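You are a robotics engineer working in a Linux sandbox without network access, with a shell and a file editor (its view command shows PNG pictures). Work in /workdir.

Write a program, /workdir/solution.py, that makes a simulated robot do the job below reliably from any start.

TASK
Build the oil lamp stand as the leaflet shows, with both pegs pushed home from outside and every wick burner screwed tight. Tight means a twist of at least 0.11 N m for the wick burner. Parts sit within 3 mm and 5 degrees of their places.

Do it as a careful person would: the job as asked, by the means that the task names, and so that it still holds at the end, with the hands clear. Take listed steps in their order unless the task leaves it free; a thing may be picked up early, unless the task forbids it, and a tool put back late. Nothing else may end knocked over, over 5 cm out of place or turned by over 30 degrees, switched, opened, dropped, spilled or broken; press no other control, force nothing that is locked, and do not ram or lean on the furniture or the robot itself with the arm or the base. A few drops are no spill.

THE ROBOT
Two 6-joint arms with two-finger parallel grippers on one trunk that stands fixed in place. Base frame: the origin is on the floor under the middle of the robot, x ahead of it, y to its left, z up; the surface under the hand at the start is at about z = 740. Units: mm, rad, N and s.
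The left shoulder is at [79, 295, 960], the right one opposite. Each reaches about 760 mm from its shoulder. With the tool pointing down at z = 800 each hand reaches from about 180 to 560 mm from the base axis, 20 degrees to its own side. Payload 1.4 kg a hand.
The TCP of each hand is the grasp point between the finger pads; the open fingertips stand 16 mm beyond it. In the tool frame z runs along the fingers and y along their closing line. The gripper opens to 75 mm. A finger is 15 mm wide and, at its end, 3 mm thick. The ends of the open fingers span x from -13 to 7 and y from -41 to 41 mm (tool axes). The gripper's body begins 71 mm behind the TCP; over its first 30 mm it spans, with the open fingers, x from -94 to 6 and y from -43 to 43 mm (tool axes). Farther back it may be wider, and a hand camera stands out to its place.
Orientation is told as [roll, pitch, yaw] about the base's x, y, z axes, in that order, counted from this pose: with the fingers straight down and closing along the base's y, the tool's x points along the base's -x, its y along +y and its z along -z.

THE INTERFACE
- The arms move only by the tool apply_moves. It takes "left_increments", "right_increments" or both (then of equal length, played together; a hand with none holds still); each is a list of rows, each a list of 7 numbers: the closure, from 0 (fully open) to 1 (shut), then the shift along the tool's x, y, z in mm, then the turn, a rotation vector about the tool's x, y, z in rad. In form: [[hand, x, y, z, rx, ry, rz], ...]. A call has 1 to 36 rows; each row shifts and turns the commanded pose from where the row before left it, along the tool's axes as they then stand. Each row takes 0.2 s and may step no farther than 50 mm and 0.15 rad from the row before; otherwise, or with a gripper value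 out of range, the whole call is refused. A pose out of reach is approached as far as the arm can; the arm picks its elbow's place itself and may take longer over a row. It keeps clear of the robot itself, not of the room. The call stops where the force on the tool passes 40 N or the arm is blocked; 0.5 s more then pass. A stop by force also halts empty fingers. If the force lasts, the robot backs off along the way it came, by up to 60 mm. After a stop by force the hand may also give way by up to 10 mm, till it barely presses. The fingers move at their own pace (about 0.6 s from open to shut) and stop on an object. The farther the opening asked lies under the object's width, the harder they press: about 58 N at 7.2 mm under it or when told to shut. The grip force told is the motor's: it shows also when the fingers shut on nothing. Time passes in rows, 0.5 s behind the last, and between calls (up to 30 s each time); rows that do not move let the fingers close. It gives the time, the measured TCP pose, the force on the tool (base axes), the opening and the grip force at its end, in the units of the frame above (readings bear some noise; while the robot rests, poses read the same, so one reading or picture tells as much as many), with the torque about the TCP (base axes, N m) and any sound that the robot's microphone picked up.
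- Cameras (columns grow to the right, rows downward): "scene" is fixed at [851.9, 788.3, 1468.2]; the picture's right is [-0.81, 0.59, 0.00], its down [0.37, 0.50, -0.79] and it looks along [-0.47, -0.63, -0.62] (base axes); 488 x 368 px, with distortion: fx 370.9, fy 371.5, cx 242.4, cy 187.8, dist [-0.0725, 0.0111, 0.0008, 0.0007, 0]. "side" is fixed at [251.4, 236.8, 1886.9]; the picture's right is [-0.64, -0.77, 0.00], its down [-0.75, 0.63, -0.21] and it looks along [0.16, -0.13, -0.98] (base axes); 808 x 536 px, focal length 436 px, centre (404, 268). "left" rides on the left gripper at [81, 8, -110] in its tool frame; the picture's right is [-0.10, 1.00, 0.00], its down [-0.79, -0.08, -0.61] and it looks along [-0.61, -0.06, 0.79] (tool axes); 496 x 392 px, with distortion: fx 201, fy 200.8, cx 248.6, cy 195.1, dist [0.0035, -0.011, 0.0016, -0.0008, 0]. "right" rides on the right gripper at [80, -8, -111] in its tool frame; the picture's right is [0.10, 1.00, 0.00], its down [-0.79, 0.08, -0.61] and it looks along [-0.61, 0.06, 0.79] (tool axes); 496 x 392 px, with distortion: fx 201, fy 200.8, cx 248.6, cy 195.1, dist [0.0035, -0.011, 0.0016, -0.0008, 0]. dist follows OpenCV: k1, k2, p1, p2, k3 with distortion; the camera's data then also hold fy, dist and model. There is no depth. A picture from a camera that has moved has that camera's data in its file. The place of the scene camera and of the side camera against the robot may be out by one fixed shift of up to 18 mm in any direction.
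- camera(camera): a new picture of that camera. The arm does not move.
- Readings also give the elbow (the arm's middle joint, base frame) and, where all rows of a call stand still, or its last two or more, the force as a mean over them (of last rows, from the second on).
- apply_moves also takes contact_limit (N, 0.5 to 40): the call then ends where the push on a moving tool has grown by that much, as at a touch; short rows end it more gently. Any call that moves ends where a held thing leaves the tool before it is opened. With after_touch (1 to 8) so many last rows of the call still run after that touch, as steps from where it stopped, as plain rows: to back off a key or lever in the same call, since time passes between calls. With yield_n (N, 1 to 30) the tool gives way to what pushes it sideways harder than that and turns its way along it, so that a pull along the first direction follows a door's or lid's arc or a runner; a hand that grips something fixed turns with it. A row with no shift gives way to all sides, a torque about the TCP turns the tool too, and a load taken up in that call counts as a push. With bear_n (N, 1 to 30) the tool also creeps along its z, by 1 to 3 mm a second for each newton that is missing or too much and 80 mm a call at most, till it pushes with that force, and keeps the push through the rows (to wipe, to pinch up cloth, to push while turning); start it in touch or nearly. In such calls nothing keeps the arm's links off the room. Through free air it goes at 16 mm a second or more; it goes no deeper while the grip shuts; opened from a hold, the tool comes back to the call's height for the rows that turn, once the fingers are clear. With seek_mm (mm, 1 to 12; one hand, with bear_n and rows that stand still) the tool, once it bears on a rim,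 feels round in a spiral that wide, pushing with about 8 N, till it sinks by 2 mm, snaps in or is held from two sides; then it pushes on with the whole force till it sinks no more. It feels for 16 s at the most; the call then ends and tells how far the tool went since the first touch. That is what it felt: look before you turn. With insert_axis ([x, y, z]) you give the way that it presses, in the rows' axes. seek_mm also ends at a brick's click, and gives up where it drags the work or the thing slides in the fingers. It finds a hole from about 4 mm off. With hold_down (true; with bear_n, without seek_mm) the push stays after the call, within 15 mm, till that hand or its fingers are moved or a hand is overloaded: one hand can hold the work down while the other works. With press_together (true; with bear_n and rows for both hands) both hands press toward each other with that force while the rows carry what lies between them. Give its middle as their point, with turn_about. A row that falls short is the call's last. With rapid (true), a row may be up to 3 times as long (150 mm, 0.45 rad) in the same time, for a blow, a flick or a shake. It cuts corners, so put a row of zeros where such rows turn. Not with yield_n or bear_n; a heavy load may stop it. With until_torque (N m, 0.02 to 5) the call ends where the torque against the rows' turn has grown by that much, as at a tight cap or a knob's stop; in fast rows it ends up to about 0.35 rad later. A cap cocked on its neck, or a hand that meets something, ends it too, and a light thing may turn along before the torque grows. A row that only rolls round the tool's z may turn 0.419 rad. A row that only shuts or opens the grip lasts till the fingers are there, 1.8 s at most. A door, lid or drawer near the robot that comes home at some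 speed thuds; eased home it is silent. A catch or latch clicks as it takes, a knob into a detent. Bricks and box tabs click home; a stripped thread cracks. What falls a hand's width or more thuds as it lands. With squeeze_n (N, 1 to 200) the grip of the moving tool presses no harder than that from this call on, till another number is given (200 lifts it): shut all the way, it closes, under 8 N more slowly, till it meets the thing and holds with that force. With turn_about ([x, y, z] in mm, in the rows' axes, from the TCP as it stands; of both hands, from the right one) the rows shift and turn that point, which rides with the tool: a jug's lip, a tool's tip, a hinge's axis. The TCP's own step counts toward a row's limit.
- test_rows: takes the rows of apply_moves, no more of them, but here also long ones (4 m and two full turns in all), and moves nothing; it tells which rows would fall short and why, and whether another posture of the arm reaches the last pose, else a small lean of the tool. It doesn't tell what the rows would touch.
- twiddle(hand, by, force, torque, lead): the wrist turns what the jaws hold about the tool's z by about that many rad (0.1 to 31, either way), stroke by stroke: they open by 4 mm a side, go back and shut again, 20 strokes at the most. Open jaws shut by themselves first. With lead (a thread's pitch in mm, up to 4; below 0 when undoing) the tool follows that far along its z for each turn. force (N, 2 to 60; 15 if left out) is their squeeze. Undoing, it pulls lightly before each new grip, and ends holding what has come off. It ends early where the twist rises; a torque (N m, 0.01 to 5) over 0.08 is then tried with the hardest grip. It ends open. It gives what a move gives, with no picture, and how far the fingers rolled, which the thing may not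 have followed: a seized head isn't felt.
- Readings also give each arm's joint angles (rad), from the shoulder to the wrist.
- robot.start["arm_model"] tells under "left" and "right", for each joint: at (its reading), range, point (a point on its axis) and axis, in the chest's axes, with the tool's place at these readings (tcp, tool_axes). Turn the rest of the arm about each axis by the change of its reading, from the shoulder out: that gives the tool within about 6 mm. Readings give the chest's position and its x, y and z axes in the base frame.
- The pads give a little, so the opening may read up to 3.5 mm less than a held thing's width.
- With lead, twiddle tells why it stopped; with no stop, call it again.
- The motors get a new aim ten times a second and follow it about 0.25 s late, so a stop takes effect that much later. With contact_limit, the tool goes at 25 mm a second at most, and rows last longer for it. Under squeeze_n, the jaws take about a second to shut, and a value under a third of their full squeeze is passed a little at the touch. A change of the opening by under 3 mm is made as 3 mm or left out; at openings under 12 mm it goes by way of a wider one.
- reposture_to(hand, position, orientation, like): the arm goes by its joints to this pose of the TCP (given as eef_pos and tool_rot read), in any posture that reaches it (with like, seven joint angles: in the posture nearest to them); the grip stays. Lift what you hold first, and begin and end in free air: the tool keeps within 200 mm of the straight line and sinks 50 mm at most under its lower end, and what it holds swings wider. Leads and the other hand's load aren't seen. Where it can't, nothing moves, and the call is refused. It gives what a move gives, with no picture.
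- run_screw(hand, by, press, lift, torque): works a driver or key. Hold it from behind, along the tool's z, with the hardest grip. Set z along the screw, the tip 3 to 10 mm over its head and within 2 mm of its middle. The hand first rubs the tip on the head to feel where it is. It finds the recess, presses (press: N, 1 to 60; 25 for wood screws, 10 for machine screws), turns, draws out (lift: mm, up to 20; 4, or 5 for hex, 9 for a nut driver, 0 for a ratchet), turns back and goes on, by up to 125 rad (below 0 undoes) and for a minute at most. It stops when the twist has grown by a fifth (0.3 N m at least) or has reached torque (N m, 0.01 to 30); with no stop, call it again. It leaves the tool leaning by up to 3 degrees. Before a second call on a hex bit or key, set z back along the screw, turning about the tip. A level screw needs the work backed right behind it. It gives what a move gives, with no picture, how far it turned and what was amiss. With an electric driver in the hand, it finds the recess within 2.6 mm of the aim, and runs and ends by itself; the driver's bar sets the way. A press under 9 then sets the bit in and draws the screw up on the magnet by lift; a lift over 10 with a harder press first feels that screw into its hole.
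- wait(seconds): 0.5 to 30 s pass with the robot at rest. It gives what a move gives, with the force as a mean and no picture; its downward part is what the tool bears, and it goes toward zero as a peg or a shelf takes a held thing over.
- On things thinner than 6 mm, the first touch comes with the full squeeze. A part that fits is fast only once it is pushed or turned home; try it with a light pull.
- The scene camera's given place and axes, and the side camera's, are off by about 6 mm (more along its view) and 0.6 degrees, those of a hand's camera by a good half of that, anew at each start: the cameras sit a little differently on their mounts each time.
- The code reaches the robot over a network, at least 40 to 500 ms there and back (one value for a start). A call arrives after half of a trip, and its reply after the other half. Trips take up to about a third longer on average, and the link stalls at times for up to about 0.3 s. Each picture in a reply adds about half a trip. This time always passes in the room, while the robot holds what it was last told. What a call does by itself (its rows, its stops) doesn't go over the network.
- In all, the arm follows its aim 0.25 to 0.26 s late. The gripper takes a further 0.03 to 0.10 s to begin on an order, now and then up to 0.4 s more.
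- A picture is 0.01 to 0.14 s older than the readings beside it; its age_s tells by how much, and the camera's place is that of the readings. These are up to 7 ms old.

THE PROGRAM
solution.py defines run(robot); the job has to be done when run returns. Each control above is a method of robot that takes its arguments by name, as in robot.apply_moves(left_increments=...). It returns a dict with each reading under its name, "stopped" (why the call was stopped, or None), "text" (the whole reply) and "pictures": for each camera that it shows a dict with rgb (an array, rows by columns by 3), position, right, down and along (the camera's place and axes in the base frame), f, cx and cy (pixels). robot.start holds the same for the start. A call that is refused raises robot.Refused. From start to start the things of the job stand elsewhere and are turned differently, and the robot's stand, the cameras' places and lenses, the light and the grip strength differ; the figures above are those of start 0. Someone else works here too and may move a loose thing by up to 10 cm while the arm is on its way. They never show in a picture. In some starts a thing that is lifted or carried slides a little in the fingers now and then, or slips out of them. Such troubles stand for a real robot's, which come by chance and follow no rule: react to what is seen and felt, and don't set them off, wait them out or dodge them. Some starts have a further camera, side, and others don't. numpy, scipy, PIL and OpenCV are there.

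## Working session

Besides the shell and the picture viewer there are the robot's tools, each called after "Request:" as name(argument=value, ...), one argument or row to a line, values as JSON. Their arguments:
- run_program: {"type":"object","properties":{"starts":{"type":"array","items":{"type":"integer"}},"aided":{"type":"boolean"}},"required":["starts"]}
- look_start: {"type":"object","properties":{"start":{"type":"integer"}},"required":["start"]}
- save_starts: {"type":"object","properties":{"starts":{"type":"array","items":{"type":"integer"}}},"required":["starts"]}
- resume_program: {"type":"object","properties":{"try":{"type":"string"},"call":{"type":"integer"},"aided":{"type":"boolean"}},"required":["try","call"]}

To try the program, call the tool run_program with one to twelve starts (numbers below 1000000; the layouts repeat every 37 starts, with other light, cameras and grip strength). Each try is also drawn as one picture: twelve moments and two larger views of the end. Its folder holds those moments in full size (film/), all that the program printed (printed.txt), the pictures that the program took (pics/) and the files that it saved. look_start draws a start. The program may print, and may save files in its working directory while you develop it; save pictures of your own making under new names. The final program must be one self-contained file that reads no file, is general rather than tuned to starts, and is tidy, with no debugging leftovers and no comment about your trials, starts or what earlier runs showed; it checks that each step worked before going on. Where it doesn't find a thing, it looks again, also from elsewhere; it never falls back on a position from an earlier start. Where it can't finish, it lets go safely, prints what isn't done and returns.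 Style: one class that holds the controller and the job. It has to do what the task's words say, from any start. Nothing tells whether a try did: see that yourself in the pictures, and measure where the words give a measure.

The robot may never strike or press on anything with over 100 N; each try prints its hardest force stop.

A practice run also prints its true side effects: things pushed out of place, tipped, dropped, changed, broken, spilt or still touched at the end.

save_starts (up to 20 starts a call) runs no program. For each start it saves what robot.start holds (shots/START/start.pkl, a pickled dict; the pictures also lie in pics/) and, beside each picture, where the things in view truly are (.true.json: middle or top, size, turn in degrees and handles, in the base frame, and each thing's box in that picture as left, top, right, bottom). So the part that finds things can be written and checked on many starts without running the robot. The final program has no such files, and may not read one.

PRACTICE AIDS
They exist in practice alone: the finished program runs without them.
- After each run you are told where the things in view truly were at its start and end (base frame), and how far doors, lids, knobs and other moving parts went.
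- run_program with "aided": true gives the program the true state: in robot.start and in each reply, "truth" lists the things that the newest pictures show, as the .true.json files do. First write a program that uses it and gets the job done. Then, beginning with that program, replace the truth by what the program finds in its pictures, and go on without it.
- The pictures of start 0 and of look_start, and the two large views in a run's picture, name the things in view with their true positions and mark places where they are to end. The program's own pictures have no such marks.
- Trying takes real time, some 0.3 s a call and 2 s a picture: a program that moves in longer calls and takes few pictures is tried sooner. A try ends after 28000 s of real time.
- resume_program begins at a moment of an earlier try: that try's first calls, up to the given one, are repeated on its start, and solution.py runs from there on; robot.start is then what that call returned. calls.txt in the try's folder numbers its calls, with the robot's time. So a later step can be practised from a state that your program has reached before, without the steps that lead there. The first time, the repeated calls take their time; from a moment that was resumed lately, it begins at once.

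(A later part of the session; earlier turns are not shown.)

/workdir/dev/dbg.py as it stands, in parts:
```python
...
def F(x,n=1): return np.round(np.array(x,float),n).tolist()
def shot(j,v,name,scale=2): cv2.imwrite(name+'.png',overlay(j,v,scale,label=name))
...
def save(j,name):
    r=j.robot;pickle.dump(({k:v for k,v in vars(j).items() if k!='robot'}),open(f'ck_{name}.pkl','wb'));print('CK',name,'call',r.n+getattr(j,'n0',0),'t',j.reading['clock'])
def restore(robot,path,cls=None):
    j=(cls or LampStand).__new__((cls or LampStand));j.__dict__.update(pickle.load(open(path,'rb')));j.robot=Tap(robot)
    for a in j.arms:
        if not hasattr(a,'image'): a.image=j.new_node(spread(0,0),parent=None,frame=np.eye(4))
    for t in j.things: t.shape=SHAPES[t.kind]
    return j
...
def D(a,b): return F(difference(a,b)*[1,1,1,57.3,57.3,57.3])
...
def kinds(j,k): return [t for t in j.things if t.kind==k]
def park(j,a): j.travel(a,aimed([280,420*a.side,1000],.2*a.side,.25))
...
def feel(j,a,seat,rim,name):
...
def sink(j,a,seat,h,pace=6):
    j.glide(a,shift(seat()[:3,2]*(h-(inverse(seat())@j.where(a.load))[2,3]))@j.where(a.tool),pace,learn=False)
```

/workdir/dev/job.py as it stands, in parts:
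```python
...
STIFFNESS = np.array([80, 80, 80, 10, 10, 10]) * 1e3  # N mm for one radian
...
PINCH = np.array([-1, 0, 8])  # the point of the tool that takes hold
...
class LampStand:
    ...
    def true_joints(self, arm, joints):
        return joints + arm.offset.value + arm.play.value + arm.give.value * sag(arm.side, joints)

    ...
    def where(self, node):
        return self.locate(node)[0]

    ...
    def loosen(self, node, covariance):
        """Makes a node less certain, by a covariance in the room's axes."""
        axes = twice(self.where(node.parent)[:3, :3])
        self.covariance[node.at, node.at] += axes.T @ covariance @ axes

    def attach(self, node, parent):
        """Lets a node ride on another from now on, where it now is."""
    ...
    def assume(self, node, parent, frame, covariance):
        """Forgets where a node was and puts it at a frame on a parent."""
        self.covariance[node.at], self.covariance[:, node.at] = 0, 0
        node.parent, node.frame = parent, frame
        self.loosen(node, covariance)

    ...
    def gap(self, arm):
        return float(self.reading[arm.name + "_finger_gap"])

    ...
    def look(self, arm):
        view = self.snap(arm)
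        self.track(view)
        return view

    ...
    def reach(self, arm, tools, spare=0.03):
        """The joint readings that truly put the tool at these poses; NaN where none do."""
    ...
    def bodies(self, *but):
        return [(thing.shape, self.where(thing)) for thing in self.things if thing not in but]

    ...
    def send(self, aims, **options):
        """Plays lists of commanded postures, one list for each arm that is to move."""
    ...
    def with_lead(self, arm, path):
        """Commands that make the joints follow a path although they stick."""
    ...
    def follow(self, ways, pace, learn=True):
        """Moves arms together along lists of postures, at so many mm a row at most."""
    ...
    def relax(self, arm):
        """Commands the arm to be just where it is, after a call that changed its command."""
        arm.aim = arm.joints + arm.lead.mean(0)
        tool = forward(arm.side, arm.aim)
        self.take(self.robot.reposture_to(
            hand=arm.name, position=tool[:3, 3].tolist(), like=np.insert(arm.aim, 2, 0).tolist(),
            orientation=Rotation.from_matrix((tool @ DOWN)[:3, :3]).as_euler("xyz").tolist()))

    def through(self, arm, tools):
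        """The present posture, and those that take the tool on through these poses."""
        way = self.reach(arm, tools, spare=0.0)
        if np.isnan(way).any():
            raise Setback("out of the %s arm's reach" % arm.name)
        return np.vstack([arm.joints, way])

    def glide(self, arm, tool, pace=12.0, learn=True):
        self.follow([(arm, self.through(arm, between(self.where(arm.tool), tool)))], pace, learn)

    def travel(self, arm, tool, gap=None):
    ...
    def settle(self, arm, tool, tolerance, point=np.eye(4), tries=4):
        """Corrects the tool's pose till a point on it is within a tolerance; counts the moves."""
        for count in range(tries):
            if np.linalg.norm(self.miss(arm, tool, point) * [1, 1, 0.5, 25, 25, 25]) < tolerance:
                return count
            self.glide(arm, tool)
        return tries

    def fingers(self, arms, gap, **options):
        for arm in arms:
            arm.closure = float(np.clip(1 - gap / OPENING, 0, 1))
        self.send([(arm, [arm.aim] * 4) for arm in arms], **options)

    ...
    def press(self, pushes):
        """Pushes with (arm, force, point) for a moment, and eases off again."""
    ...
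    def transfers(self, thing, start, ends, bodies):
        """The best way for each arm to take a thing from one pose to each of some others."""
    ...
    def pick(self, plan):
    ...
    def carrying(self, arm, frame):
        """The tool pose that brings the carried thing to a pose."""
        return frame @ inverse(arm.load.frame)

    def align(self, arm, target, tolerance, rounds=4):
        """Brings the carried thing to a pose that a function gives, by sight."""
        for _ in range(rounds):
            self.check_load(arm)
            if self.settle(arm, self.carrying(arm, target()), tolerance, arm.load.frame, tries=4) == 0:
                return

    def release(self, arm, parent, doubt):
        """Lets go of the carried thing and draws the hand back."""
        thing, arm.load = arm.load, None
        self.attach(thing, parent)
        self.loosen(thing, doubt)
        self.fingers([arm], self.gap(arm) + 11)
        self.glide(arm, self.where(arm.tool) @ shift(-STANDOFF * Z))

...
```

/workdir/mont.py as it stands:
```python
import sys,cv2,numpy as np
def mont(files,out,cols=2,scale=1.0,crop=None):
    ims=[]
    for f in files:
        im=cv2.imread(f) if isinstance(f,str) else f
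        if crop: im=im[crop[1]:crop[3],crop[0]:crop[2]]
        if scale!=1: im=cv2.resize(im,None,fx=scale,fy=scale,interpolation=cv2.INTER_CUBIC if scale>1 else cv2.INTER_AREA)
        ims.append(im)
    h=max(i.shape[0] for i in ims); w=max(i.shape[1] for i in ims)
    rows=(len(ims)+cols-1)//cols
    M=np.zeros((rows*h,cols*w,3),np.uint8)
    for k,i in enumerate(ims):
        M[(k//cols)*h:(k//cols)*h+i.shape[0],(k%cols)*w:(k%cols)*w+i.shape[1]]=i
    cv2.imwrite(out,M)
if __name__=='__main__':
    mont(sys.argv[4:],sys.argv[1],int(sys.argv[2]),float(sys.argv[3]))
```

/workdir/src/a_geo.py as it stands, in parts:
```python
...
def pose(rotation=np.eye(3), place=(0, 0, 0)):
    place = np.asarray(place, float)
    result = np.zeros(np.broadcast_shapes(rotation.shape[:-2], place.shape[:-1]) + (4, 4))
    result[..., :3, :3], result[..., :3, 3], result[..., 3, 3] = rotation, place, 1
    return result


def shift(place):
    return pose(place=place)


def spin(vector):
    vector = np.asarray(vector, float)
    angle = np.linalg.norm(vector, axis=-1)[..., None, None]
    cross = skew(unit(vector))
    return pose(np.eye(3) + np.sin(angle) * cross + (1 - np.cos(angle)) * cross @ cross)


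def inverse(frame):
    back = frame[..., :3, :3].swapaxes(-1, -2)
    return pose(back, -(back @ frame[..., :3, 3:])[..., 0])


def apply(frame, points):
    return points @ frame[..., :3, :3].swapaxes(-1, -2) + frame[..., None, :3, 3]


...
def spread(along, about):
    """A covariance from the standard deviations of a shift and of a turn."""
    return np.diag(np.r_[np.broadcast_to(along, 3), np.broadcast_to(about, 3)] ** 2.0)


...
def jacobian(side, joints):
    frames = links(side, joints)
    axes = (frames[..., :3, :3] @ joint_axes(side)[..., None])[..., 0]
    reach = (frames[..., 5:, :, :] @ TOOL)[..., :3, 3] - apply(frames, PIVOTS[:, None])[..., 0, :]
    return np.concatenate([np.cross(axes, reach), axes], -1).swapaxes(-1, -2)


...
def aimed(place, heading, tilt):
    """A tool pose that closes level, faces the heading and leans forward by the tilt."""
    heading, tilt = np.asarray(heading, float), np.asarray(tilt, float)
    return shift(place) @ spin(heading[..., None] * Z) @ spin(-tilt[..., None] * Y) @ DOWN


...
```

View /workdir/v/a.png

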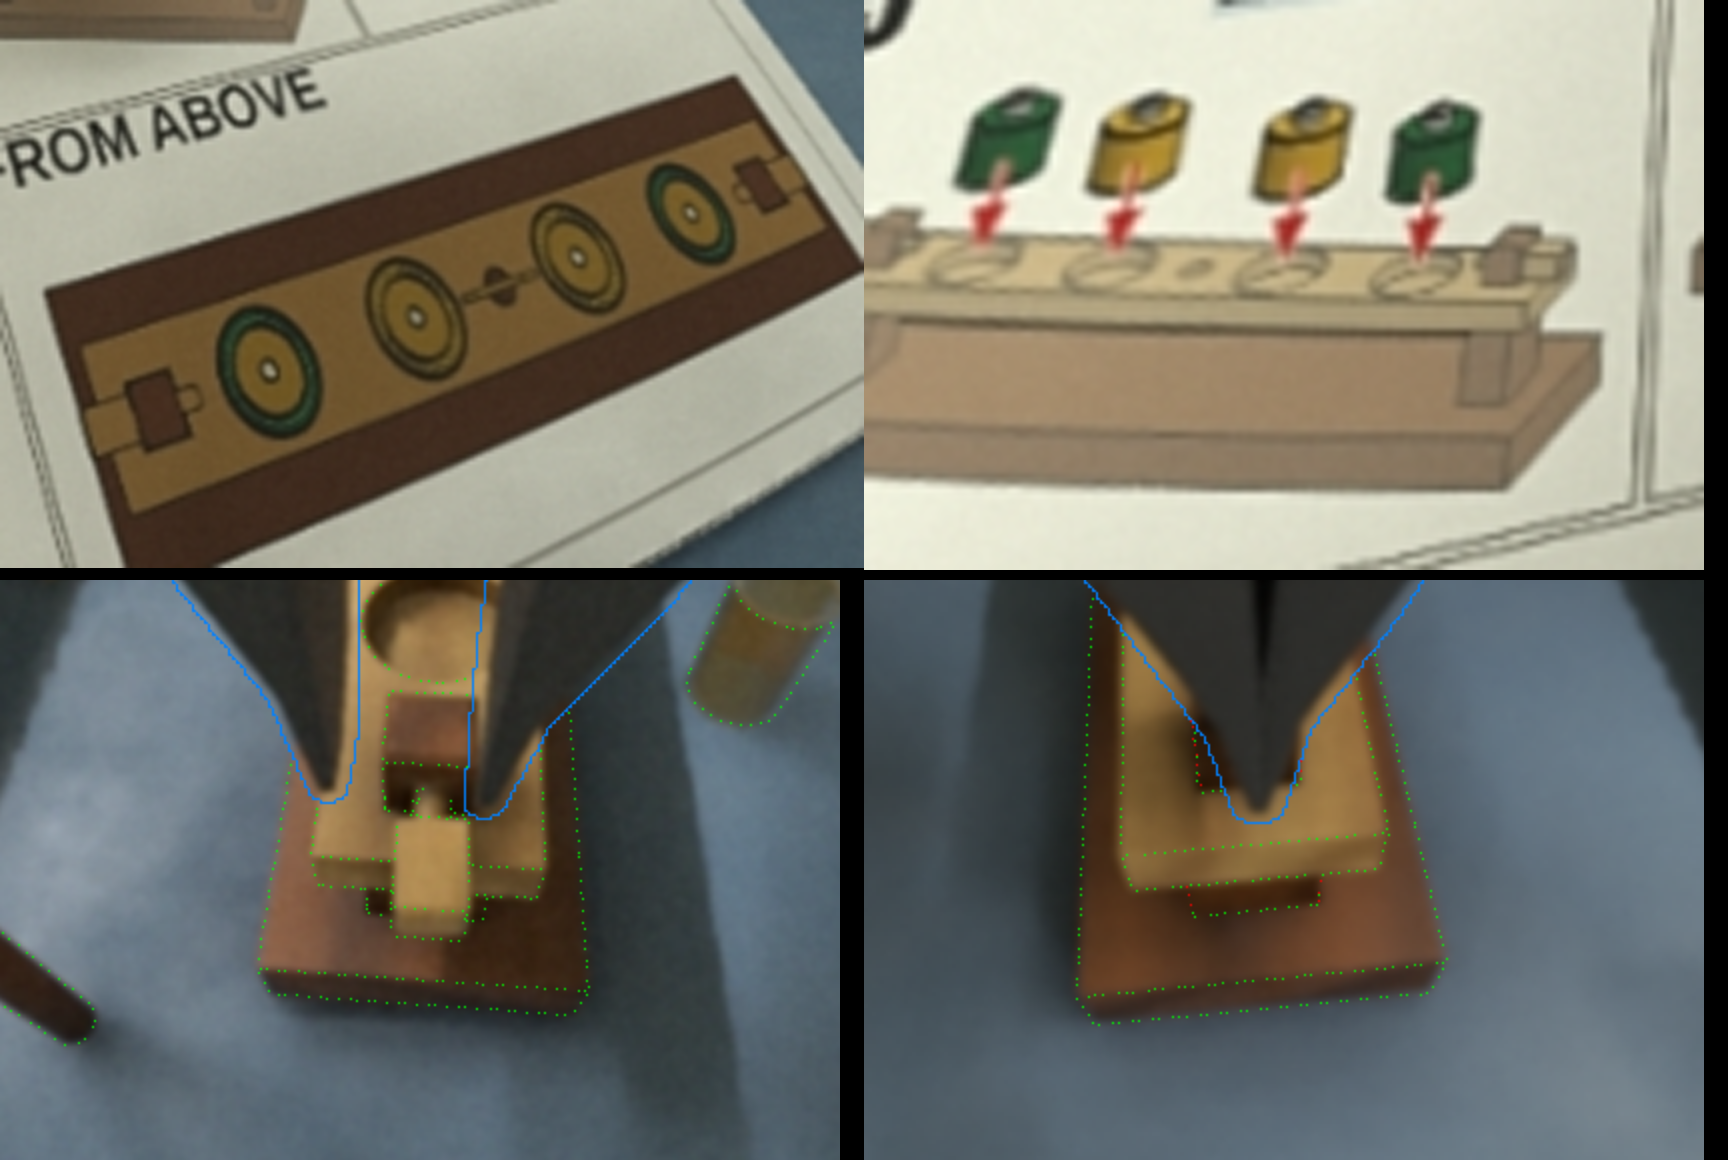

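```bash
cd /workdir && cat > solution.py <<'E'
import sys;sys.path.insert(0,'/workdir/dev')
from dbg import *
def run(robot):
    (pegs if robot.start['clock']<400 else twist)(robot)
def last(o): return [l for l in o['text'].split('\n') if not l.startswith(('left','right_','right j','chest','clock'))]
def pegs(robot):
    j=restore(robot,'/workdir/runs/016_start27/ck_brace.pkl');j.n0=210;base,rail=j.things[:2];posts=sorted(kinds(j,'post'),key=lambda p:j.where(p)[1,3]);l,r=j.arms;peg=r.load
    j.release(r,posts[0],spread(3,.02));j.relax(r);j.look(r)
    c=apply(j.where(peg),np.array([[0,0,52.]]))[0];T=lambda d,h=0:aimed(c+[0,-d,h],np.pi/2,.3)@shift([9,0,-12])
    j.travel(r,T(12,20),0);j.look(r);j.glide(r,T(6));j.look(r);j.glide(r,T(-2),5,learn=False);save(j,'brace')
    P=lambda:F([apply(j.where(a.tool),PINCH[None])[0] for a in j.arms]);print(P())
    for f in(2,4,6,9,12,16,20,23):
        n=len(j.robot.log);j.press([(a,-f*a.side*Y,apply(j.where(a.tool),np.array([[-6,0,12.]]))[0]) for a in j.arms]);o=j.robot.log[n][2]
        print(f,P(),o['left_force'],o['right_force'],o['stopped'],last(o))
        if o['stopped']: break
def twist(robot):
    j=restore(robot,'/workdir/runs/016_start27/ck_burnon.pkl');j.n0=287;a=j.arms[0];b=a.load
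    lamp=min(kinds(j,'yellow'),key=lambda t:abs(j.where(t)[1,3]))
    c=j.where(lamp)[:3,3];h=j.where(b)[2,3];T0=j.carrying(a,pose(spin(Z*np.arctan2(*j.where(b)[1::-1,0]))[:3,:3],[c[0],c[1],h-2]))
    at=lambda t:shift(c)@spin(np.asarray(t)[...,None]*Z)@shift(-c)@T0
    ts=np.arange(-3,3,.1);ok=np.isfinite(j.reach(a,at(ts))[:,0]);print('range',ts[ok][[0,-1]],F(a.joints,2))
    hi,lo=min(ts[ok][-1]-.1,.6),max(ts[ok][0]+.1,-.6);now=0
    for k in range(3):
        j.fingers([a],40);j.follow([(a,j.through(a,shift(2*Z)@at(np.linspace(now,hi,12))))],30);j.fingers([a],0,squeeze_n=20)
        j.follow([(a,j.through(a,at(np.linspace(hi,lo,16))))],25,learn=False);now=lo
        print(k,j.gap(a),D(j.where(a.tool),at(lo)),F((a.aim-a.joints)*1e3),j.reading['left_ft_torque'],last(j.reading))
    j.fingers([a],42);j.glide(a,j.where(a.tool)@shift(-40*Z));print('turned',3*(hi-lo)*57.3)
E
```

```text
(no output)
```

Request:
resume_program(
  try="016_start27",
  call=210,
)

```text
start 27: the program ran to its end; ended at 401 s after 27 calls; force stops 0; side effects: pelita post0 is still touched; pelita peg1 is still touched; picture: runs/017_start27/film.png
truly, at the start (base frame, mm): lamp stand base middle [401.0, -47.0, 755.0], turned -90.0 degrees; lamp rail middle [300.0, -20.0, 749.0], turned -92.0 degrees; stand post middle [316.0, 224.0, 796.0], turned -20.0 degrees; locking peg middle [212.0, -50.0, 748.0], turned -75.0 degrees; stand post middle [397.0, -314.0, 796.0], turned 55.0 degrees; locking peg middle [229.0, -229.0, 748.0], turned -103.0 degrees; green oil lamp middle [525.0, 415.0, 766.0], turned 46.0 degrees; glass chimney middle [283.0, 304.0, 771.0], turned -35.0 degrees; yellow oil lamp middle [458.0, 250.0, 766.0], turned 118.0 degrees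; glass chimney middle [378.0, 328.0, 771.0], turned 41.0 degrees; yellow oil lamp middle [346.0, -500.0, 766.0], turned 47.0 degrees; glass chimney middle [622.0, -275.0, 771.0], turned 49.0 degrees; green oil lamp middle [332.0, -379.0, 766.0], turned 2.0 degrees; glass chimney middle [524.0, -120.0, 771.0], turned -1.0 degrees; crescent finial middle [288.0, -270.0, 828.0], turned -131.0 degrees; wick burner middle [404.0, 445.0, 757.0], turned -91.0 degrees
truly, at the end (base frame, mm): lamp stand base middle [401.0, -47.0, 755.0], turned -90.0 degrees; lamp rail middle [401.0, -48.0, 827.0], turned -90.0 degrees; stand post middle [401.0, 130.0, 804.0], turned -90.0 degrees; locking peg middle [212.0, -50.0, 748.0], turned -75.0 degrees; stand post middle [401.0, -226.0, 804.0], turned 90.0 degrees; locking peg middle [401.0, -231.0, 844.0], turned -142.0 degrees; green oil lamp middle [525.0, 415.0, 766.0], turned 46.0 degrees; glass chimney middle [283.0, 304.0, 771.0], turned -35.0 degrees; yellow oil lamp middle [458.0, 250.0, 766.0], turned 118.0 degrees; glass chimney middle [378.0, 328.0, 771.0], turned 41.0 degrees; yellow oil lamp middle [346.0, -500.0, 766.0], turned 47.0 degrees; glass chimney middle [622.0, -275.0, 771.0], turned 49.0 degrees; green oil lamp middle [332.0, -379.0, 766.0], turned 2.0 degrees; glass chimney middle [524.0, -120.0, 771.0], turned -1.0 degrees; crescent finial middle [288.0, -270.0, 828.0], turned -131.0 degrees; wick burner middle [404.0, 445.0, 757.0], turned -91.0 degrees
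CK brace call 219 t 370.0
[[400.1, 151.3, 859.7], [401.5, -276.9, 847.2]]
2 [[400.1, 152.2, 861.1], [402.3, -268.7, 848.6]] [-2.7, 4.1, 1.8] [-0.5, -0.6, 0.0] None []
4 [[400.3, 151.8, 861.2], [402.2, -267.8, 848.8]] [-2.6, 5.1, -1.0] [1.3, -3.1, 1.2] None []
6 [[400.1, 151.8, 861.5], [402.3, -267.0, 849.0]] [-0.1, 5.4, -0.6] [0.5, -5.2, 1.9] None []
9 [[400.0, 150.9, 861.8], [402.3, -266.6, 849.6]] [-2.7, 9.3, -1.7] [0.6, -8.2, 2.1] None []
12 [[400.2, 150.2, 862.2], [402.3, -266.1, 849.6]] [-1.8, 13.1, -1.4] [-0.8, -12.6, 0.1] None []
16 [[400.2, 149.9, 862.2], [402.7, -266.1, 849.8]] [-1.6, 16.0, -3.3] [-0.5, -15.8, 0.0] None []
20 [[400.0, 149.9, 862.5], [402.9, -266.0, 849.8]] [0.0, 19.2, -1.2] [-0.4, -18.5, -1.1] None []
23 [[400.4, 150.6, 862.7], [402.8, -268.1, 849.6]] [0.5, 1.8, -0.1] [0.6, -1.7, -0.1] stopped in row 6 (left hand): the arm was blocked (hand on something outside); the commanded pose is now the measured one ['stops so far: 1', 'stopped in row 6 (left hand): the arm was blocked (hand on something outside); the commanded pose is now the measured one']
```

Request:
resume_program(
  try="016_start27",
  call=287,
)

```text
start 27: the program ran to its end; ended at 559 s after 14 calls; force stops 0; side effects: none; picture: runs/018_start27/film.png
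truly, at the start (base frame, mm): lamp stand base middle [401.0, -47.0, 755.0], turned -90.0 degrees; lamp rail middle [300.0, -20.0, 749.0], turned -92.0 degrees; stand post middle [316.0, 224.0, 796.0], turned -20.0 degrees; locking peg middle [212.0, -50.0, 748.0], turned -75.0 degrees; stand post middle [397.0, -314.0, 796.0], turned 55.0 degrees; locking peg middle [229.0, -229.0, 748.0], turned -103.0 degrees; green oil lamp middle [525.0, 415.0, 766.0], turned 46.0 degrees; glass chimney middle [283.0, 304.0, 771.0], turned -35.0 degrees; yellow oil lamp middle [458.0, 250.0, 766.0], turned 118.0 degrees; glass chimney middle [378.0, 328.0, 771.0], turned 41.0 degrees; yellow oil lamp middle [346.0, -500.0, 766.0], turned 47.0 degrees; glass chimney middle [622.0, -275.0, 771.0], turned 49.0 degrees; green oil lamp middle [332.0, -379.0, 766.0], turned 2.0 degrees; glass chimney middle [524.0, -120.0, 771.0], turned -1.0 degrees; crescent finial middle [288.0, -270.0, 828.0], turned -131.0 degrees; wick burner middle [404.0, 445.0, 757.0], turned -91.0 degrees
truly, at the end (base frame, mm): lamp stand base middle [401.0, -47.0, 755.0], turned -90.0 degrees; lamp rail middle [401.0, -47.0, 827.0], turned -90.0 degrees; stand post middle [400.0, 131.0, 804.0], turned -90.0 degrees; locking peg middle [212.0, -50.0, 748.0], turned -75.0 degrees; stand post middle [401.0, -226.0, 804.0], turned 90.0 degrees; locking peg middle [402.0, -242.0, 844.0], turned 90.0 degrees; green oil lamp middle [525.0, 415.0, 766.0], turned 46.0 degrees; glass chimney middle [283.0, 304.0, 771.0], turned -35.0 degrees; yellow oil lamp middle [402.0, 0.0, 850.0], turned -133.0 degrees; glass chimney middle [378.0, 328.0, 771.0], turned 41.0 degrees; yellow oil lamp middle [346.0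, -500.0, 766.0], turned 47.0 degrees; glass chimney middle [622.0, -275.0, 771.0], turned 49.0 degrees; green oil lamp middle [332.0, -379.0, 766.0], turned 2.0 degrees; glass chimney middle [524.0, -120.0, 771.0], turned -1.0 degrees; crescent finial middle [288.0, -270.0, 828.0], turned -131.0 degrees; wick burner middle [402.0, 0.0, 890.0], turned -10.0 degrees
range [-1.9  2. ] [0.73, 0.83, 0.98, 1.19, 1.57, -0.04]
0 29.3 [-1.5, -1.9, 2.7, -0.6, 0.3, 0.4] [4.2, -25.7, 11.4, 7.0, 0.8, -18.5] [-0.02, 0.0, 0.08] ['stops so far: 2']
1 29.0 [-0.6, -0.8, 3.1, -0.3, -0.0, 0.4] [4.3, -24.8, 11.6, 5.9, -6.7, -16.6] [-0.02, 0.03, 0.06] ['stops so far: 2']
2 29.3 [-1.0, -0.5, 2.9, -0.3, 0.2, 0.4] [5.4, -25.5, 12.4, 5.5, -3.7, -16.9] [-0.05, -0.02, 0.03] ['stops so far: 2']
turned 206.27999999999997
```

```bash
cd /workdir
cat > solution.py <<'E'
import sys;sys.path.insert(0,'/workdir/dev')
from dbg import *
def last(o): return [l for l in o['text'].split('\n') if not l.startswith(('left','right_','right j','chest','clock','stops so'))]
def run(robot):
    j=restore(robot,'/workdir/runs/016_start27/ck_burnon.pkl');j.n0=287;a=j.arms[0];b=a.load
    lamp=min(kinds(j,'yellow'),key=lambda t:abs(j.where(t)[1,3]))
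    c=j.where(lamp)[:3,3];h=j.where(b)[2,3];T0=j.carrying(a,pose(spin(Z*np.arctan2(*j.where(b)[1::-1,0]))[:3,:3],[c[0],c[1],h]))
    at=lambda t:shift(c)@spin(np.asarray(t)[...,None]*Z)@shift(-c)@T0
    hi,lo=.8,-.8;now=0;N=14
    for k in range(3):
        j.fingers([a],42);j.follow([(a,j.through(a,at(np.linspace(now,hi,12))))],30);j.settle(a,at(hi),1);j.fingers([a],0,squeeze_n=40)
        z0=j.where(a.tool)[2,3];ts=np.r_[[hi]*3,np.linspace(hi,lo,18),lo];fs=np.r_[.3,.6,[1]*20]*N
        Q=j.through(a,at(ts))[1:];C=j.with_lead(a,Q)
        for i,(q,f,t) in enumerate(zip(Q,fs,ts)):
            w=np.r_[-f*Z,np.cross(c-at(t)[:3,3],-f*Z)];C[i]+=w@jacobian(a.side,j.true_joints(a,q))/STIFFNESS
        j.send([(a,C)]);now=lo;w=np.linalg.solve(jacobian(a.side,j.true_joints(a,a.joints)).T,(a.aim-a.joints)*STIFFNESS)
        print(k,j.gap(a),F(z0),D(j.where(a.tool),at(lo)),F((a.aim-a.joints)*1e3),F(w),j.reading['left_force'],j.reading['left_ft_torque'],last(j.reading))
        j.send([(a,np.linspace(a.aim,a.joints,4)[1:])])
    j.fingers([a],42);j.glide(a,j.where(a.tool)@shift(-40*Z));print('turned',3*(hi-lo)*57.3);save(j,'tw')
E
```

```text
(no output)
```

Request:
resume_program(
  try="016_start27",
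  call=287,
)

```text
start 27: the program ran to its end; ended at 572 s after 20 calls; force stops 0; side effects: none; picture: runs/019_start27/film.png
truly, at the start (base frame, mm): lamp stand base middle [401.0, -47.0, 755.0], turned -90.0 degrees; lamp rail middle [300.0, -20.0, 749.0], turned -92.0 degrees; stand post middle [316.0, 224.0, 796.0], turned -20.0 degrees; locking peg middle [212.0, -50.0, 748.0], turned -75.0 degrees; stand post middle [397.0, -314.0, 796.0], turned 55.0 degrees; locking peg middle [229.0, -229.0, 748.0], turned -103.0 degrees; green oil lamp middle [525.0, 415.0, 766.0], turned 46.0 degrees; glass chimney middle [283.0, 304.0, 771.0], turned -35.0 degrees; yellow oil lamp middle [458.0, 250.0, 766.0], turned 118.0 degrees; glass chimney middle [378.0, 328.0, 771.0], turned 41.0 degrees; yellow oil lamp middle [346.0, -500.0, 766.0], turned 47.0 degrees; glass chimney middle [622.0, -275.0, 771.0], turned 49.0 degrees; green oil lamp middle [332.0, -379.0, 766.0], turned 2.0 degrees; glass chimney middle [524.0, -120.0, 771.0], turned -1.0 degrees; crescent finial middle [288.0, -270.0, 828.0], turned -131.0 degrees; wick burner middle [404.0, 445.0, 757.0], turned -91.0 degrees
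truly, at the end (base frame, mm): lamp stand base middle [401.0, -47.0, 755.0], turned -90.0 degrees; lamp rail middle [401.0, -47.0, 827.0], turned -90.0 degrees; stand post middle [400.0, 131.0, 804.0], turned -90.0 degrees; locking peg middle [212.0, -50.0, 748.0], turned -75.0 degrees; stand post middle [401.0, -225.0, 804.0], turned 90.0 degrees; locking peg middle [402.0, -242.0, 844.0], turned 90.0 degrees; green oil lamp middle [525.0, 415.0, 766.0], turned 46.0 degrees; glass chimney middle [283.0, 304.0, 771.0], turned -35.0 degrees; yellow oil lamp middle [400.0, 1.0, 850.0], turned 67.0 degrees; glass chimney middle [378.0, 328.0, 771.0], turned 41.0 degrees; yellow oil lamp middle [346.0, -500.0, 766.0], turned 47.0 degrees; glass chimney middle [622.0, -275.0, 771.0], turned 49.0 degrees; green oil lamp middle [332.0, -379.0, 766.0], turned 2.0 degrees; glass chimney middle [524.0, -120.0, 771.0], turned -1.0 degrees; crescent finial middle [288.0, -270.0, 828.0], turned -131.0 degrees; wick burner middle [400.0, 1.0, 888.0], turned -79.0 degrees
0 28.7 888.9 [-2.6, 0.8, -3.8, 0.3, 0.5, 0.7] [3.4, 46.4, 25.6, 23.3, -17.6, -23.5] [1.3, -1.2, -7.4, 402.6, 562.1, -280.9] [-1.0, 0.9, 8.7] [-0.02, -0.09, 0.05] []
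1 28.7 890.9 [-3.2, 1.0, -2.0, -0.1, 0.5, 0.4] [4.8, 53.9, 20.2, 25.1, -11.8, -17.4] [5.9, -5.7, -6.2, 1533.5, 1658.9, -238.0] [-2.2, 1.7, 9.3] [0.02, -0.01, 0.1] []
2 28.7 890.0 [-2.8, -0.4, -1.3, -0.3, 0.5, 0.4] [4.2, 50.7, 28.7, 22.2, -9.5, -19.1] [0.9, -1.1, -8.4, 417.6, 402.5, -231.3] [-3.1, 2.2, 7.8] [0.02, 0.04, 0.06] []
turned 275.04
CK tw call 307 t 571.6
```

```bash
cd /workdir
cat > solution.py <<'E'
import sys;sys.path.insert(0,'/workdir/dev')
from dbg import *
def last(o): return [l for l in o['text'].split('\n') if not l.startswith(('left','right_','right j','chest','clock','stops so'))]
def run(robot):
    j=restore(robot,'/workdir/runs/019_start27/ck_tw.pkl');j.n0=307;a=j.arms[0];b=a.load
    lamp=min(kinds(j,'yellow'),key=lambda t:abs(j.where(t)[1,3]));a.load=None;j.attach(b,lamp);j.assume(b,lamp,shift(46.5*Z),spread([.3,.3,2],.005));j.loosen(lamp,spread([1,1,.3],.01));j.look(a);print(F(b.frame[:3,3]),F(lamp.frame[:3,3]))
    hi,lo=.8,-.8;now=lo;N=14
    for k in range(5):
        c=j.where(lamp)[:3,3];at=lambda t:aimed(c+(b.frame[2,3]+10)*Z,np.asarray(t)-.73,.17)@shift(-PINCH)
        j.fingers([a],42);j.follow([(a,j.through(a,at(np.linspace(now,hi,12))))],30);j.settle(a,at(hi),1);j.fingers([a],0,squeeze_n=40)
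        z0=j.where(a.tool)[2,3]
        for ts,fs in((np.r_[[hi]*3,np.linspace(hi,0,9),0],np.r_[.3,.6,[1]*11]*N),(np.r_[np.linspace(0,lo,9),lo],np.full(10,N))):
          Q=j.through(a,at(ts))[1:];C=j.with_lead(a,Q)
          for i,(q,f,t) in enumerate(zip(Q,fs,ts)):
            w=np.r_[-f*Z,np.cross(c-at(t)[:3,3],-f*Z)];C[i]+=w@jacobian(a.side,j.true_joints(a,q))/STIFFNESS
          j.send([(a,C)]);now=lo
          print(k,j.gap(a),F(z0),D(j.where(a.tool),at(ts[-1])),F((a.aim-a.joints)*1e3),j.reading['left_force'],j.reading['left_ft_torque'],last(j.reading))
        j.send([(a,np.linspace(a.aim,a.joints,4)[1:])]);j.fingers([a],42);j.loosen(b,spread([0,0,1],0));j.loosen(lamp,spread([.5,.5,0],.005));v=j.look(a);print('  h',F(b.frame[2,3],2),b.seen.support)
    shot(j,v,'tight',3);j.glide(a,j.where(a.tool)@shift(-40*Z));print('turned',5*(hi-lo)*57.3);save(j,'tw')
E
```

```text
(no output)
```

Request:
resume_program(
  try="019_start27",
  call=307,
)

```text
start 27: the program ran to its end; ended at 678 s after 50 calls; force stops 0; side effects: none; picture: runs/020_start27/film.png
truly, at the start (base frame, mm): lamp stand base middle [401.0, -47.0, 755.0], turned -90.0 degrees; lamp rail middle [300.0, -20.0, 749.0], turned -92.0 degrees; stand post middle [316.0, 224.0, 796.0], turned -20.0 degrees; locking peg middle [212.0, -50.0, 748.0], turned -75.0 degrees; stand post middle [397.0, -314.0, 796.0], turned 55.0 degrees; locking peg middle [229.0, -229.0, 748.0], turned -103.0 degrees; green oil lamp middle [525.0, 415.0, 766.0], turned 46.0 degrees; glass chimney middle [283.0, 304.0, 771.0], turned -35.0 degrees; yellow oil lamp middle [458.0, 250.0, 766.0], turned 118.0 degrees; glass chimney middle [378.0, 328.0, 771.0], turned 41.0 degrees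; yellow oil lamp middle [346.0, -500.0, 766.0], turned 47.0 degrees; glass chimney middle [622.0, -275.0, 771.0], turned 49.0 degrees; green oil lamp middle [332.0, -379.0, 766.0], turned 2.0 degrees; glass chimney middle [524.0, -120.0, 771.0], turned -1.0 degrees; crescent finial middle [288.0, -270.0, 828.0], turned -131.0 degrees; wick burner middle [404.0, 445.0, 757.0], turned -91.0 degrees
truly, at the end (base frame, mm): lamp stand base middle [401.0, -47.0, 755.0], turned -90.0 degrees; lamp rail middle [401.0, -47.0, 827.0], turned -90.0 degrees; stand post middle [401.0, 131.0, 804.0], turned -90.0 degrees; locking peg middle [212.0, -50.0, 748.0], turned -75.0 degrees; stand post middle [401.0, -225.0, 804.0], turned 90.0 degrees; locking peg middle [402.0, -241.0, 844.0], turned 90.0 degrees; green oil lamp middle [525.0, 415.0, 766.0], turned 46.0 degrees; glass chimney middle [283.0, 304.0, 771.0], turned -35.0 degrees; yellow oil lamp middle [402.0, 1.0, 850.0], turned 61.0 degrees; glass chimney middle [378.0, 328.0, 771.0], turned 41.0 degrees; yellow oil lamp middle [346.0, -500.0, 766.0], turned 47.0 degrees; glass chimney middle [622.0, -275.0, 771.0], turned 49.0 degrees; green oil lamp middle [332.0, -379.0, 766.0], turned 2.0 degrees; glass chimney middle [524.0, -120.0, 771.0], turned -1.0 degrees; crescent finial middle [288.0, -270.0, 828.0], turned -131.0 degrees; wick burner middle [402.0, 1.0, 886.0], turned -173.0 degrees
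[-0.2, -0.1, 46.7] [-48.9, -1.0, 5.8]
0 28.7 889.2 [-1.9, -0.4, -1.4, -0.4, 0.3, 0.8] [5.1, 64.8, 42.3, -1.9, -2.2, -25.9] [0.4, -0.1, 12.9] [0.11, 0.05, 0.07] []
0 28.7 889.2 [-1.8, 0.1, -1.4, -0.2, 0.4, 0.7] [5.8, 47.4, 48.5, 16.1, -12.8, -22.3] [2.4, -1.4, 12.7] [0.02, -0.03, 0.08] []
  h 46.23 0.7435230301050548
1 29.0 886.5 [-2.2, 0.6, -3.7, 0.5, 0.9, 0.7] [4.8, 72.1, 50.7, -24.8, -6.6, -25.2] [1.9, -0.9, 16.6] [0.06, -0.01, 0.04] []
1 29.0 886.5 [-0.9, 2.5, -3.3, 0.5, 0.4, 0.9] [7.4, 43.4, 48.5, 14.2, -22.6, -24.3] [1.9, -1.1, 12.2] [0.0, -0.04, 0.07] []
  h 45.77 0.7072076981628521
2 29.0 887.0 [-1.8, 0.3, -3.1, 0.0, 0.7, 0.6] [5.7, 63.6, 36.1, -11.9, -2.3, -21.8] [-1.3, 1.8, 10.4] [0.02, -0.05, 0.11] []
2 29.0 887.0 [-1.2, 1.7, -2.7, 0.2, 0.3, 0.6] [6.1, 47.5, 41.8, 21.8, -19.5, -20.8] [4.0, -2.6, 11.7] [0.0, -0.01, 0.04] []
  h 45.3 0.6674127294748179
3 29.0 886.7 [-1.5, -0.9, -3.1, 0.0, 0.7, 0.7] [4.4, 66.9, 42.8, -16.7, -2.1, -25.2] [0.1, -0.2, 13.2] [0.05, -0.01, 0.07] []
3 29.0 886.7 [-1.2, 0.3, -2.8, -0.2, 0.4, 0.6] [6.0, 45.9, 45.6, 19.8, -13.4, -21.3] [2.5, -2.9, 12.0] [0.0, 0.01, 0.08] []
  h 44.8 0.7633314502125711
4 29.0 886.9 [-1.8, -0.1, -3.1, 0.0, 0.7, 0.7] [5.0, 78.4, 46.7, -14.1, -1.9, -24.4] [-1.5, 1.5, 13.6] [0.09, -0.01, 0.08] []
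4 29.0 886.9 [-1.0, 1.3, -2.4, 0.2, 0.3, 0.5] [5.4, 45.0, 48.5, 15.0, -19.3, -20.5] [2.5, -0.7, 12.0] [-0.01, -0.02, 0.09] []
  h 44.15 0.6987227869535867
turned 458.4
CK tw call 357 t 678.4
```

```bash
cd /workdir
sed -i "s#019_start27/ck_tw.pkl');j.n0=307#020_start27/ck_tw.pkl');j.n0=357#; s/for k in range(5):/for k in range(8):/; s/shift(46.5\*Z)/shift(44*Z)/; s/5\*(hi-lo)/8*(hi-lo)/" solution.py; sed -i "s/print(k,j.gap(a),F(z0),D(j.where(a.tool),at(ts\[-1\])),F((a.aim-a.joints)\*1e3),j.reading\['left_force'\],/print(k,F((a.aim-a.joints)[5]*1e3),j.reading['left_force'][2],/" solution.py; grep -n "print(k" solution.py
```

```text
17:          print(k,F((a.aim-a.joints)[5]*1e3),j.reading['left_force'][2],j.reading['left_ft_torque'],last(j.reading))
```

Request:
resume_program(
  try="020_start27",
  call=357,
)

```text
start 27: the program crashed; ended at 678 s after 0 calls; force stops 0; side effects: none; picture: runs/021_start27/film.png
truly, at the start (base frame, mm): lamp stand base middle [401.0, -47.0, 755.0], turned -90.0 degrees; lamp rail middle [300.0, -20.0, 749.0], turned -92.0 degrees; stand post middle [316.0, 224.0, 796.0], turned -20.0 degrees; locking peg middle [212.0, -50.0, 748.0], turned -75.0 degrees; stand post middle [397.0, -314.0, 796.0], turned 55.0 degrees; locking peg middle [229.0, -229.0, 748.0], turned -103.0 degrees; green oil lamp middle [525.0, 415.0, 766.0], turned 46.0 degrees; glass chimney middle [283.0, 304.0, 771.0], turned -35.0 degrees; yellow oil lamp middle [458.0, 250.0, 766.0], turned 118.0 degrees; glass chimney middle [378.0, 328.0, 771.0], turned 41.0 degrees; yellow oil lamp middle [346.0, -500.0, 766.0], turned 47.0 degrees; glass chimney middle [622.0, -275.0, 771.0], turned 49.0 degrees; green oil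 lamp middle [332.0, -379.0, 766.0], turned 2.0 degrees; glass chimney middle [524.0, -120.0, 771.0], turned -1.0 degrees; crescent finial middle [288.0, -270.0, 828.0], turned -131.0 degrees; wick burner middle [404.0, 445.0, 757.0], turned -91.0 degrees
truly, at the end (base frame, mm): lamp stand base middle [401.0, -47.0, 755.0], turned -90.0 degrees; lamp rail middle [401.0, -47.0, 827.0], turned -90.0 degrees; stand post middle [401.0, 131.0, 804.0], turned -90.0 degrees; locking peg middle [212.0, -50.0, 748.0], turned -75.0 degrees; stand post middle [401.0, -225.0, 804.0], turned 90.0 degrees; locking peg middle [402.0, -241.0, 844.0], turned 90.0 degrees; green oil lamp middle [525.0, 415.0, 766.0], turned 46.0 degrees; glass chimney middle [283.0, 304.0, 771.0], turned -35.0 degrees; yellow oil lamp middle [402.0, 1.0, 850.0], turned 61.0 degrees; glass chimney middle [378.0, 328.0, 771.0], turned 41.0 degrees; yellow oil lamp middle [346.0, -500.0, 766.0], turned 47.0 degrees; glass chimney middle [622.0, -275.0, 771.0], turned 49.0 degrees; green oil lamp middle [332.0, -379.0, 766.0], turned 2.0 degrees; glass chimney middle [524.0, -120.0, 771.0], turned -1.0 degrees; crescent finial middle [288.0, -270.0, 828.0], turned -131.0 degrees; wick burner middle [402.0, 1.0, 886.0], turned -173.0 degrees
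Traceback (most recent call last):
  File "solution.py", line 6, in run
    lamp=min(kinds(j,'yellow'),key=lambda t:abs(j.where(t)[1,3]));a.load=None;j.attach(b,lamp);j.assume(b,lamp,shift(44*Z),spread([.3,.3,2],.005));j.loosen(lamp,spread([1,1,.3],.01));j.look(a);print(F(b.frame[:3,3]),F(lamp.frame[:3,3]))
                                                                              ~~~~~~~~^^^^^^^^
  File "/workdir/dev/job.py", line 700, in attach
    change[node.at] = twice(origin[:3, :3].T) @ slopes
           ^^^^^^^
AttributeError: 'NoneType' object has no attribute 'at'
```

```bash
cd /workdir && sed -i "s/b=a.load/b=kinds(j,'burner')[0]/" solution.py
```

```text
(no output)
```

Request:
resume_program(
  try="020_start27",
  call=357,
)

```text
start 27: the program ran to its end; ended at 859 s after 86 calls; force stops 0; side effects: none; picture: runs/022_start27/film.png
truly, at the start (base frame, mm): lamp stand base middle [401.0, -47.0, 755.0], turned -90.0 degrees; lamp rail middle [300.0, -20.0, 749.0], turned -92.0 degrees; stand post middle [316.0, 224.0, 796.0], turned -20.0 degrees; locking peg middle [212.0, -50.0, 748.0], turned -75.0 degrees; stand post middle [397.0, -314.0, 796.0], turned 55.0 degrees; locking peg middle [229.0, -229.0, 748.0], turned -103.0 degrees; green oil lamp middle [525.0, 415.0, 766.0], turned 46.0 degrees; glass chimney middle [283.0, 304.0, 771.0], turned -35.0 degrees; yellow oil lamp middle [458.0, 250.0, 766.0], turned 118.0 degrees; glass chimney middle [378.0, 328.0, 771.0], turned 41.0 degrees; yellow oil lamp middle [346.0, -500.0, 766.0], turned 47.0 degrees; glass chimney middle [622.0, -275.0, 771.0], turned 49.0 degrees; green oil lamp middle [332.0, -379.0, 766.0], turned 2.0 degrees; glass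 chimney middle [524.0, -120.0, 771.0], turned -1.0 degrees; crescent finial middle [288.0, -270.0, 828.0], turned -131.0 degrees; wick burner middle [404.0, 445.0, 757.0], turned -91.0 degrees
truly, at the end (base frame, mm): lamp stand base middle [401.0, -47.0, 755.0], turned -90.0 degrees; lamp rail middle [401.0, -46.0, 827.0], turned -90.0 degrees; stand post middle [401.0, 131.0, 804.0], turned -90.0 degrees; locking peg middle [212.0, -50.0, 748.0], turned -75.0 degrees; stand post middle [401.0, -225.0, 804.0], turned 90.0 degrees; locking peg middle [402.0, -242.0, 844.0], turned 90.0 degrees; green oil lamp middle [525.0, 415.0, 766.0], turned 46.0 degrees; glass chimney middle [283.0, 304.0, 771.0], turned -35.0 degrees; yellow oil lamp middle [400.0, 2.0, 850.0], turned 65.0 degrees; glass chimney middle [378.0, 328.0, 771.0], turned 41.0 degrees; yellow oil lamp middle [346.0, -500.0, 766.0], turned 47.0 degrees; glass chimney middle [622.0, -275.0, 771.0], turned 49.0 degrees; green oil lamp middle [332.0, -379.0, 766.0], turned 2.0 degrees; glass chimney middle [524.0, -120.0, 771.0], turned -1.0 degrees; crescent finial middle [288.0, -270.0, 828.0], turned -131.0 degrees; wick burner middle [400.0, 2.0, 884.0], turned -163.0 degrees
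[-0.1, -0.1, 44.3] [-48.8, 0.6, 6.1]
0 -25.0 14.0 [0.06, -0.01, 0.06] []
0 -22.0 11.5 [0.0, -0.01, 0.09] []
  h 43.73 0.6842140959437429
1 -25.5 12.7 [0.0, 0.04, 0.09] []
1 -22.8 11.0 [0.03, 0.03, 0.11] []
  h 43.19 0.7437492074234024
2 -23.3 14.6 [0.03, -0.01, 0.07] []
2 -19.0 11.4 [0.03, -0.03, 0.09] []
  h 42.75 0.7269988176455955
3 -22.9 14.2 [0.04, 0.02, 0.09] []
3 -26.7 11.2 [0.01, 0.01, 0.17] []
  h 42.38 0.7937816768833085
4 -25.2 14.0 [0.05, 0.01, 0.15] []
4 -29.9 9.3 [0.01, -0.14, 0.17] []
  h 42.19 0.7274261933898845
5 -28.2 12.8 [0.07, -0.03, 0.16] []
5 -29.1 11.2 [0.15, 0.0, 0.17] []
  h 42.56 0.7074653243646772
6 -33.9 13.2 [0.13, 0.0, 0.17] []
6 -28.7 10.0 [0.05, -0.06, 0.19] []
  h 42.21 0.5780849028681123
7 -32.6 14.6 [0.25, -0.03, 0.19] []
7 -29.3 11.6 [0.08, -0.03, 0.17] []
  h 42.2 0.7451407702217093
turned 733.44
CK tw call 443 t 858.4
```

```bash
cd /workdir
cat > solution.py <<'E'
import sys;sys.path.insert(0,'/workdir/dev')
from dbg import *
def last(o): return [l for l in o['text'].split('\n') if not l.startswith(('left','right_','right j','chest','clock','stops so'))]
def run(robot):
    j=restore(robot,'/workdir/runs/022_start27/ck_tw.pkl');j.n0=443;a=j.arms[0];b=kinds(j,'burner')[0];lamp=b.parent;j.relax(a);j.look(a)
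    for N in(0,5,12,19,26,33):
        c=j.where(lamp)[:3,3];at=lambda t:aimed(c+(b.frame[2,3]+10)*Z,np.asarray(t)-.73,.17)@shift(-PINCH)
        j.glide(a,at(.3),30);j.settle(a,at(.3),1,tries=2)
        if N: j.fingers([a],0,squeeze_n=60)
        R=[]
        for i in range(4):
          ts=np.linspace(.3-.15*i,.15-.15*i,5);fs=np.full(5,N*1.)
          if i==0: ts=np.r_[[.3]*3,ts];fs=np.r_[N*np.array([.3,.6,1]),fs]
          Q=j.through(a,at(ts))[1:];C=j.with_lead(a,Q);C[:,5]=Q[:,5]-.01
          for n,(q,f,t) in enumerate(zip(Q,fs,ts)):
            w=np.r_[-f*Z,np.cross(c-at(t)[:3,3],-f*Z)];C[n]+=w@jacobian(a.side,j.true_joints(a,q))/STIFFNESS
          j.send([(a,np.r_[C,C[-1:],C[-1:],C[-1:]])]);R.append((F((a.aim-a.joints)[5]*1e3),j.reading['left_force'][2],j.reading['left_ft_torque'][2],*last(j.reading)))
        print(N,R)
        j.send([(a,np.linspace(a.aim,a.joints,4)[1:])]);j.fingers([a],42);j.loosen(lamp,spread([.5,.5,0],.005));v=j.look(a)
    j.glide(a,j.where(a.tool)@shift(-40*Z));save(j,'tw')
    ch=min(kinds(j,'chimney'),key=lambda t:np.linalg.norm(j.where(t)[:2,3]-[378,328]));seat=lambda:j.where(lamp)@shift(41*Z)
    def grab(t,seat):
        P=j.transfers(t,j.where(t),[seat],j.bodies(t));p=P[0];print(t.kind,p.arm.name,F(p.cost),F(j.where(t)@p.taken@p.grip.frame,2)[2]);j.pick(p);print('gap',j.gap(p.arm),D(t.frame,inverse(p.grip.frame)));return p,p.arm
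    p,a=grab(ch,seat());st=lambda:seat()@p.left;j.travel(a,j.carrying(a,st()@shift(50*Z)));j.align(a,lambda:st()@shift(40*Z),1,2);j.glide(a,j.carrying(a,st()@shift(22*Z)));j.align(a,lambda:st()@shift(19*Z),.9,2);shot(j,j.look(a),'ch_h',3)
    rel=lambda:F((inverse(st())@j.where(ch))[:3,3])+D(j.where(ch),st())[3:];print(rel())
    for h in(10,4,-5): sink(j,a,st,h);print(h,rel(),F(j.reading[a.name+'_force']))
    j.release(a,lamp,spread(1,.02));j.relax(a);shot(j,j.look(a),'ch_d',3);print(F(ch.frame[:3,3]));park(j,a);save(j,'chim')
    fi=kinds(j,'finial')[0];rail=j.things[1];seat=lambda:j.where(rail)
    p,a=grab(fi,seat());st=lambda:seat()@p.left;j.travel(a,j.carrying(a,st()@shift(110*Z)));j.glide(a,j.carrying(a,st()@shift(38*Z)));rel=feel(j,a,st,18,'finial')
    for h in(6,0,-6): sink(j,a,st,h);print(h,rel(),F(j.reading[a.name+'_force']))
    save(j,'finin');j.release(a,rail,spread(1,.02));j.relax(a);shot(j,j.look(a),'fin_d');print(D(fi.frame,np.eye(4)))
E
```

```text
(no output)
```

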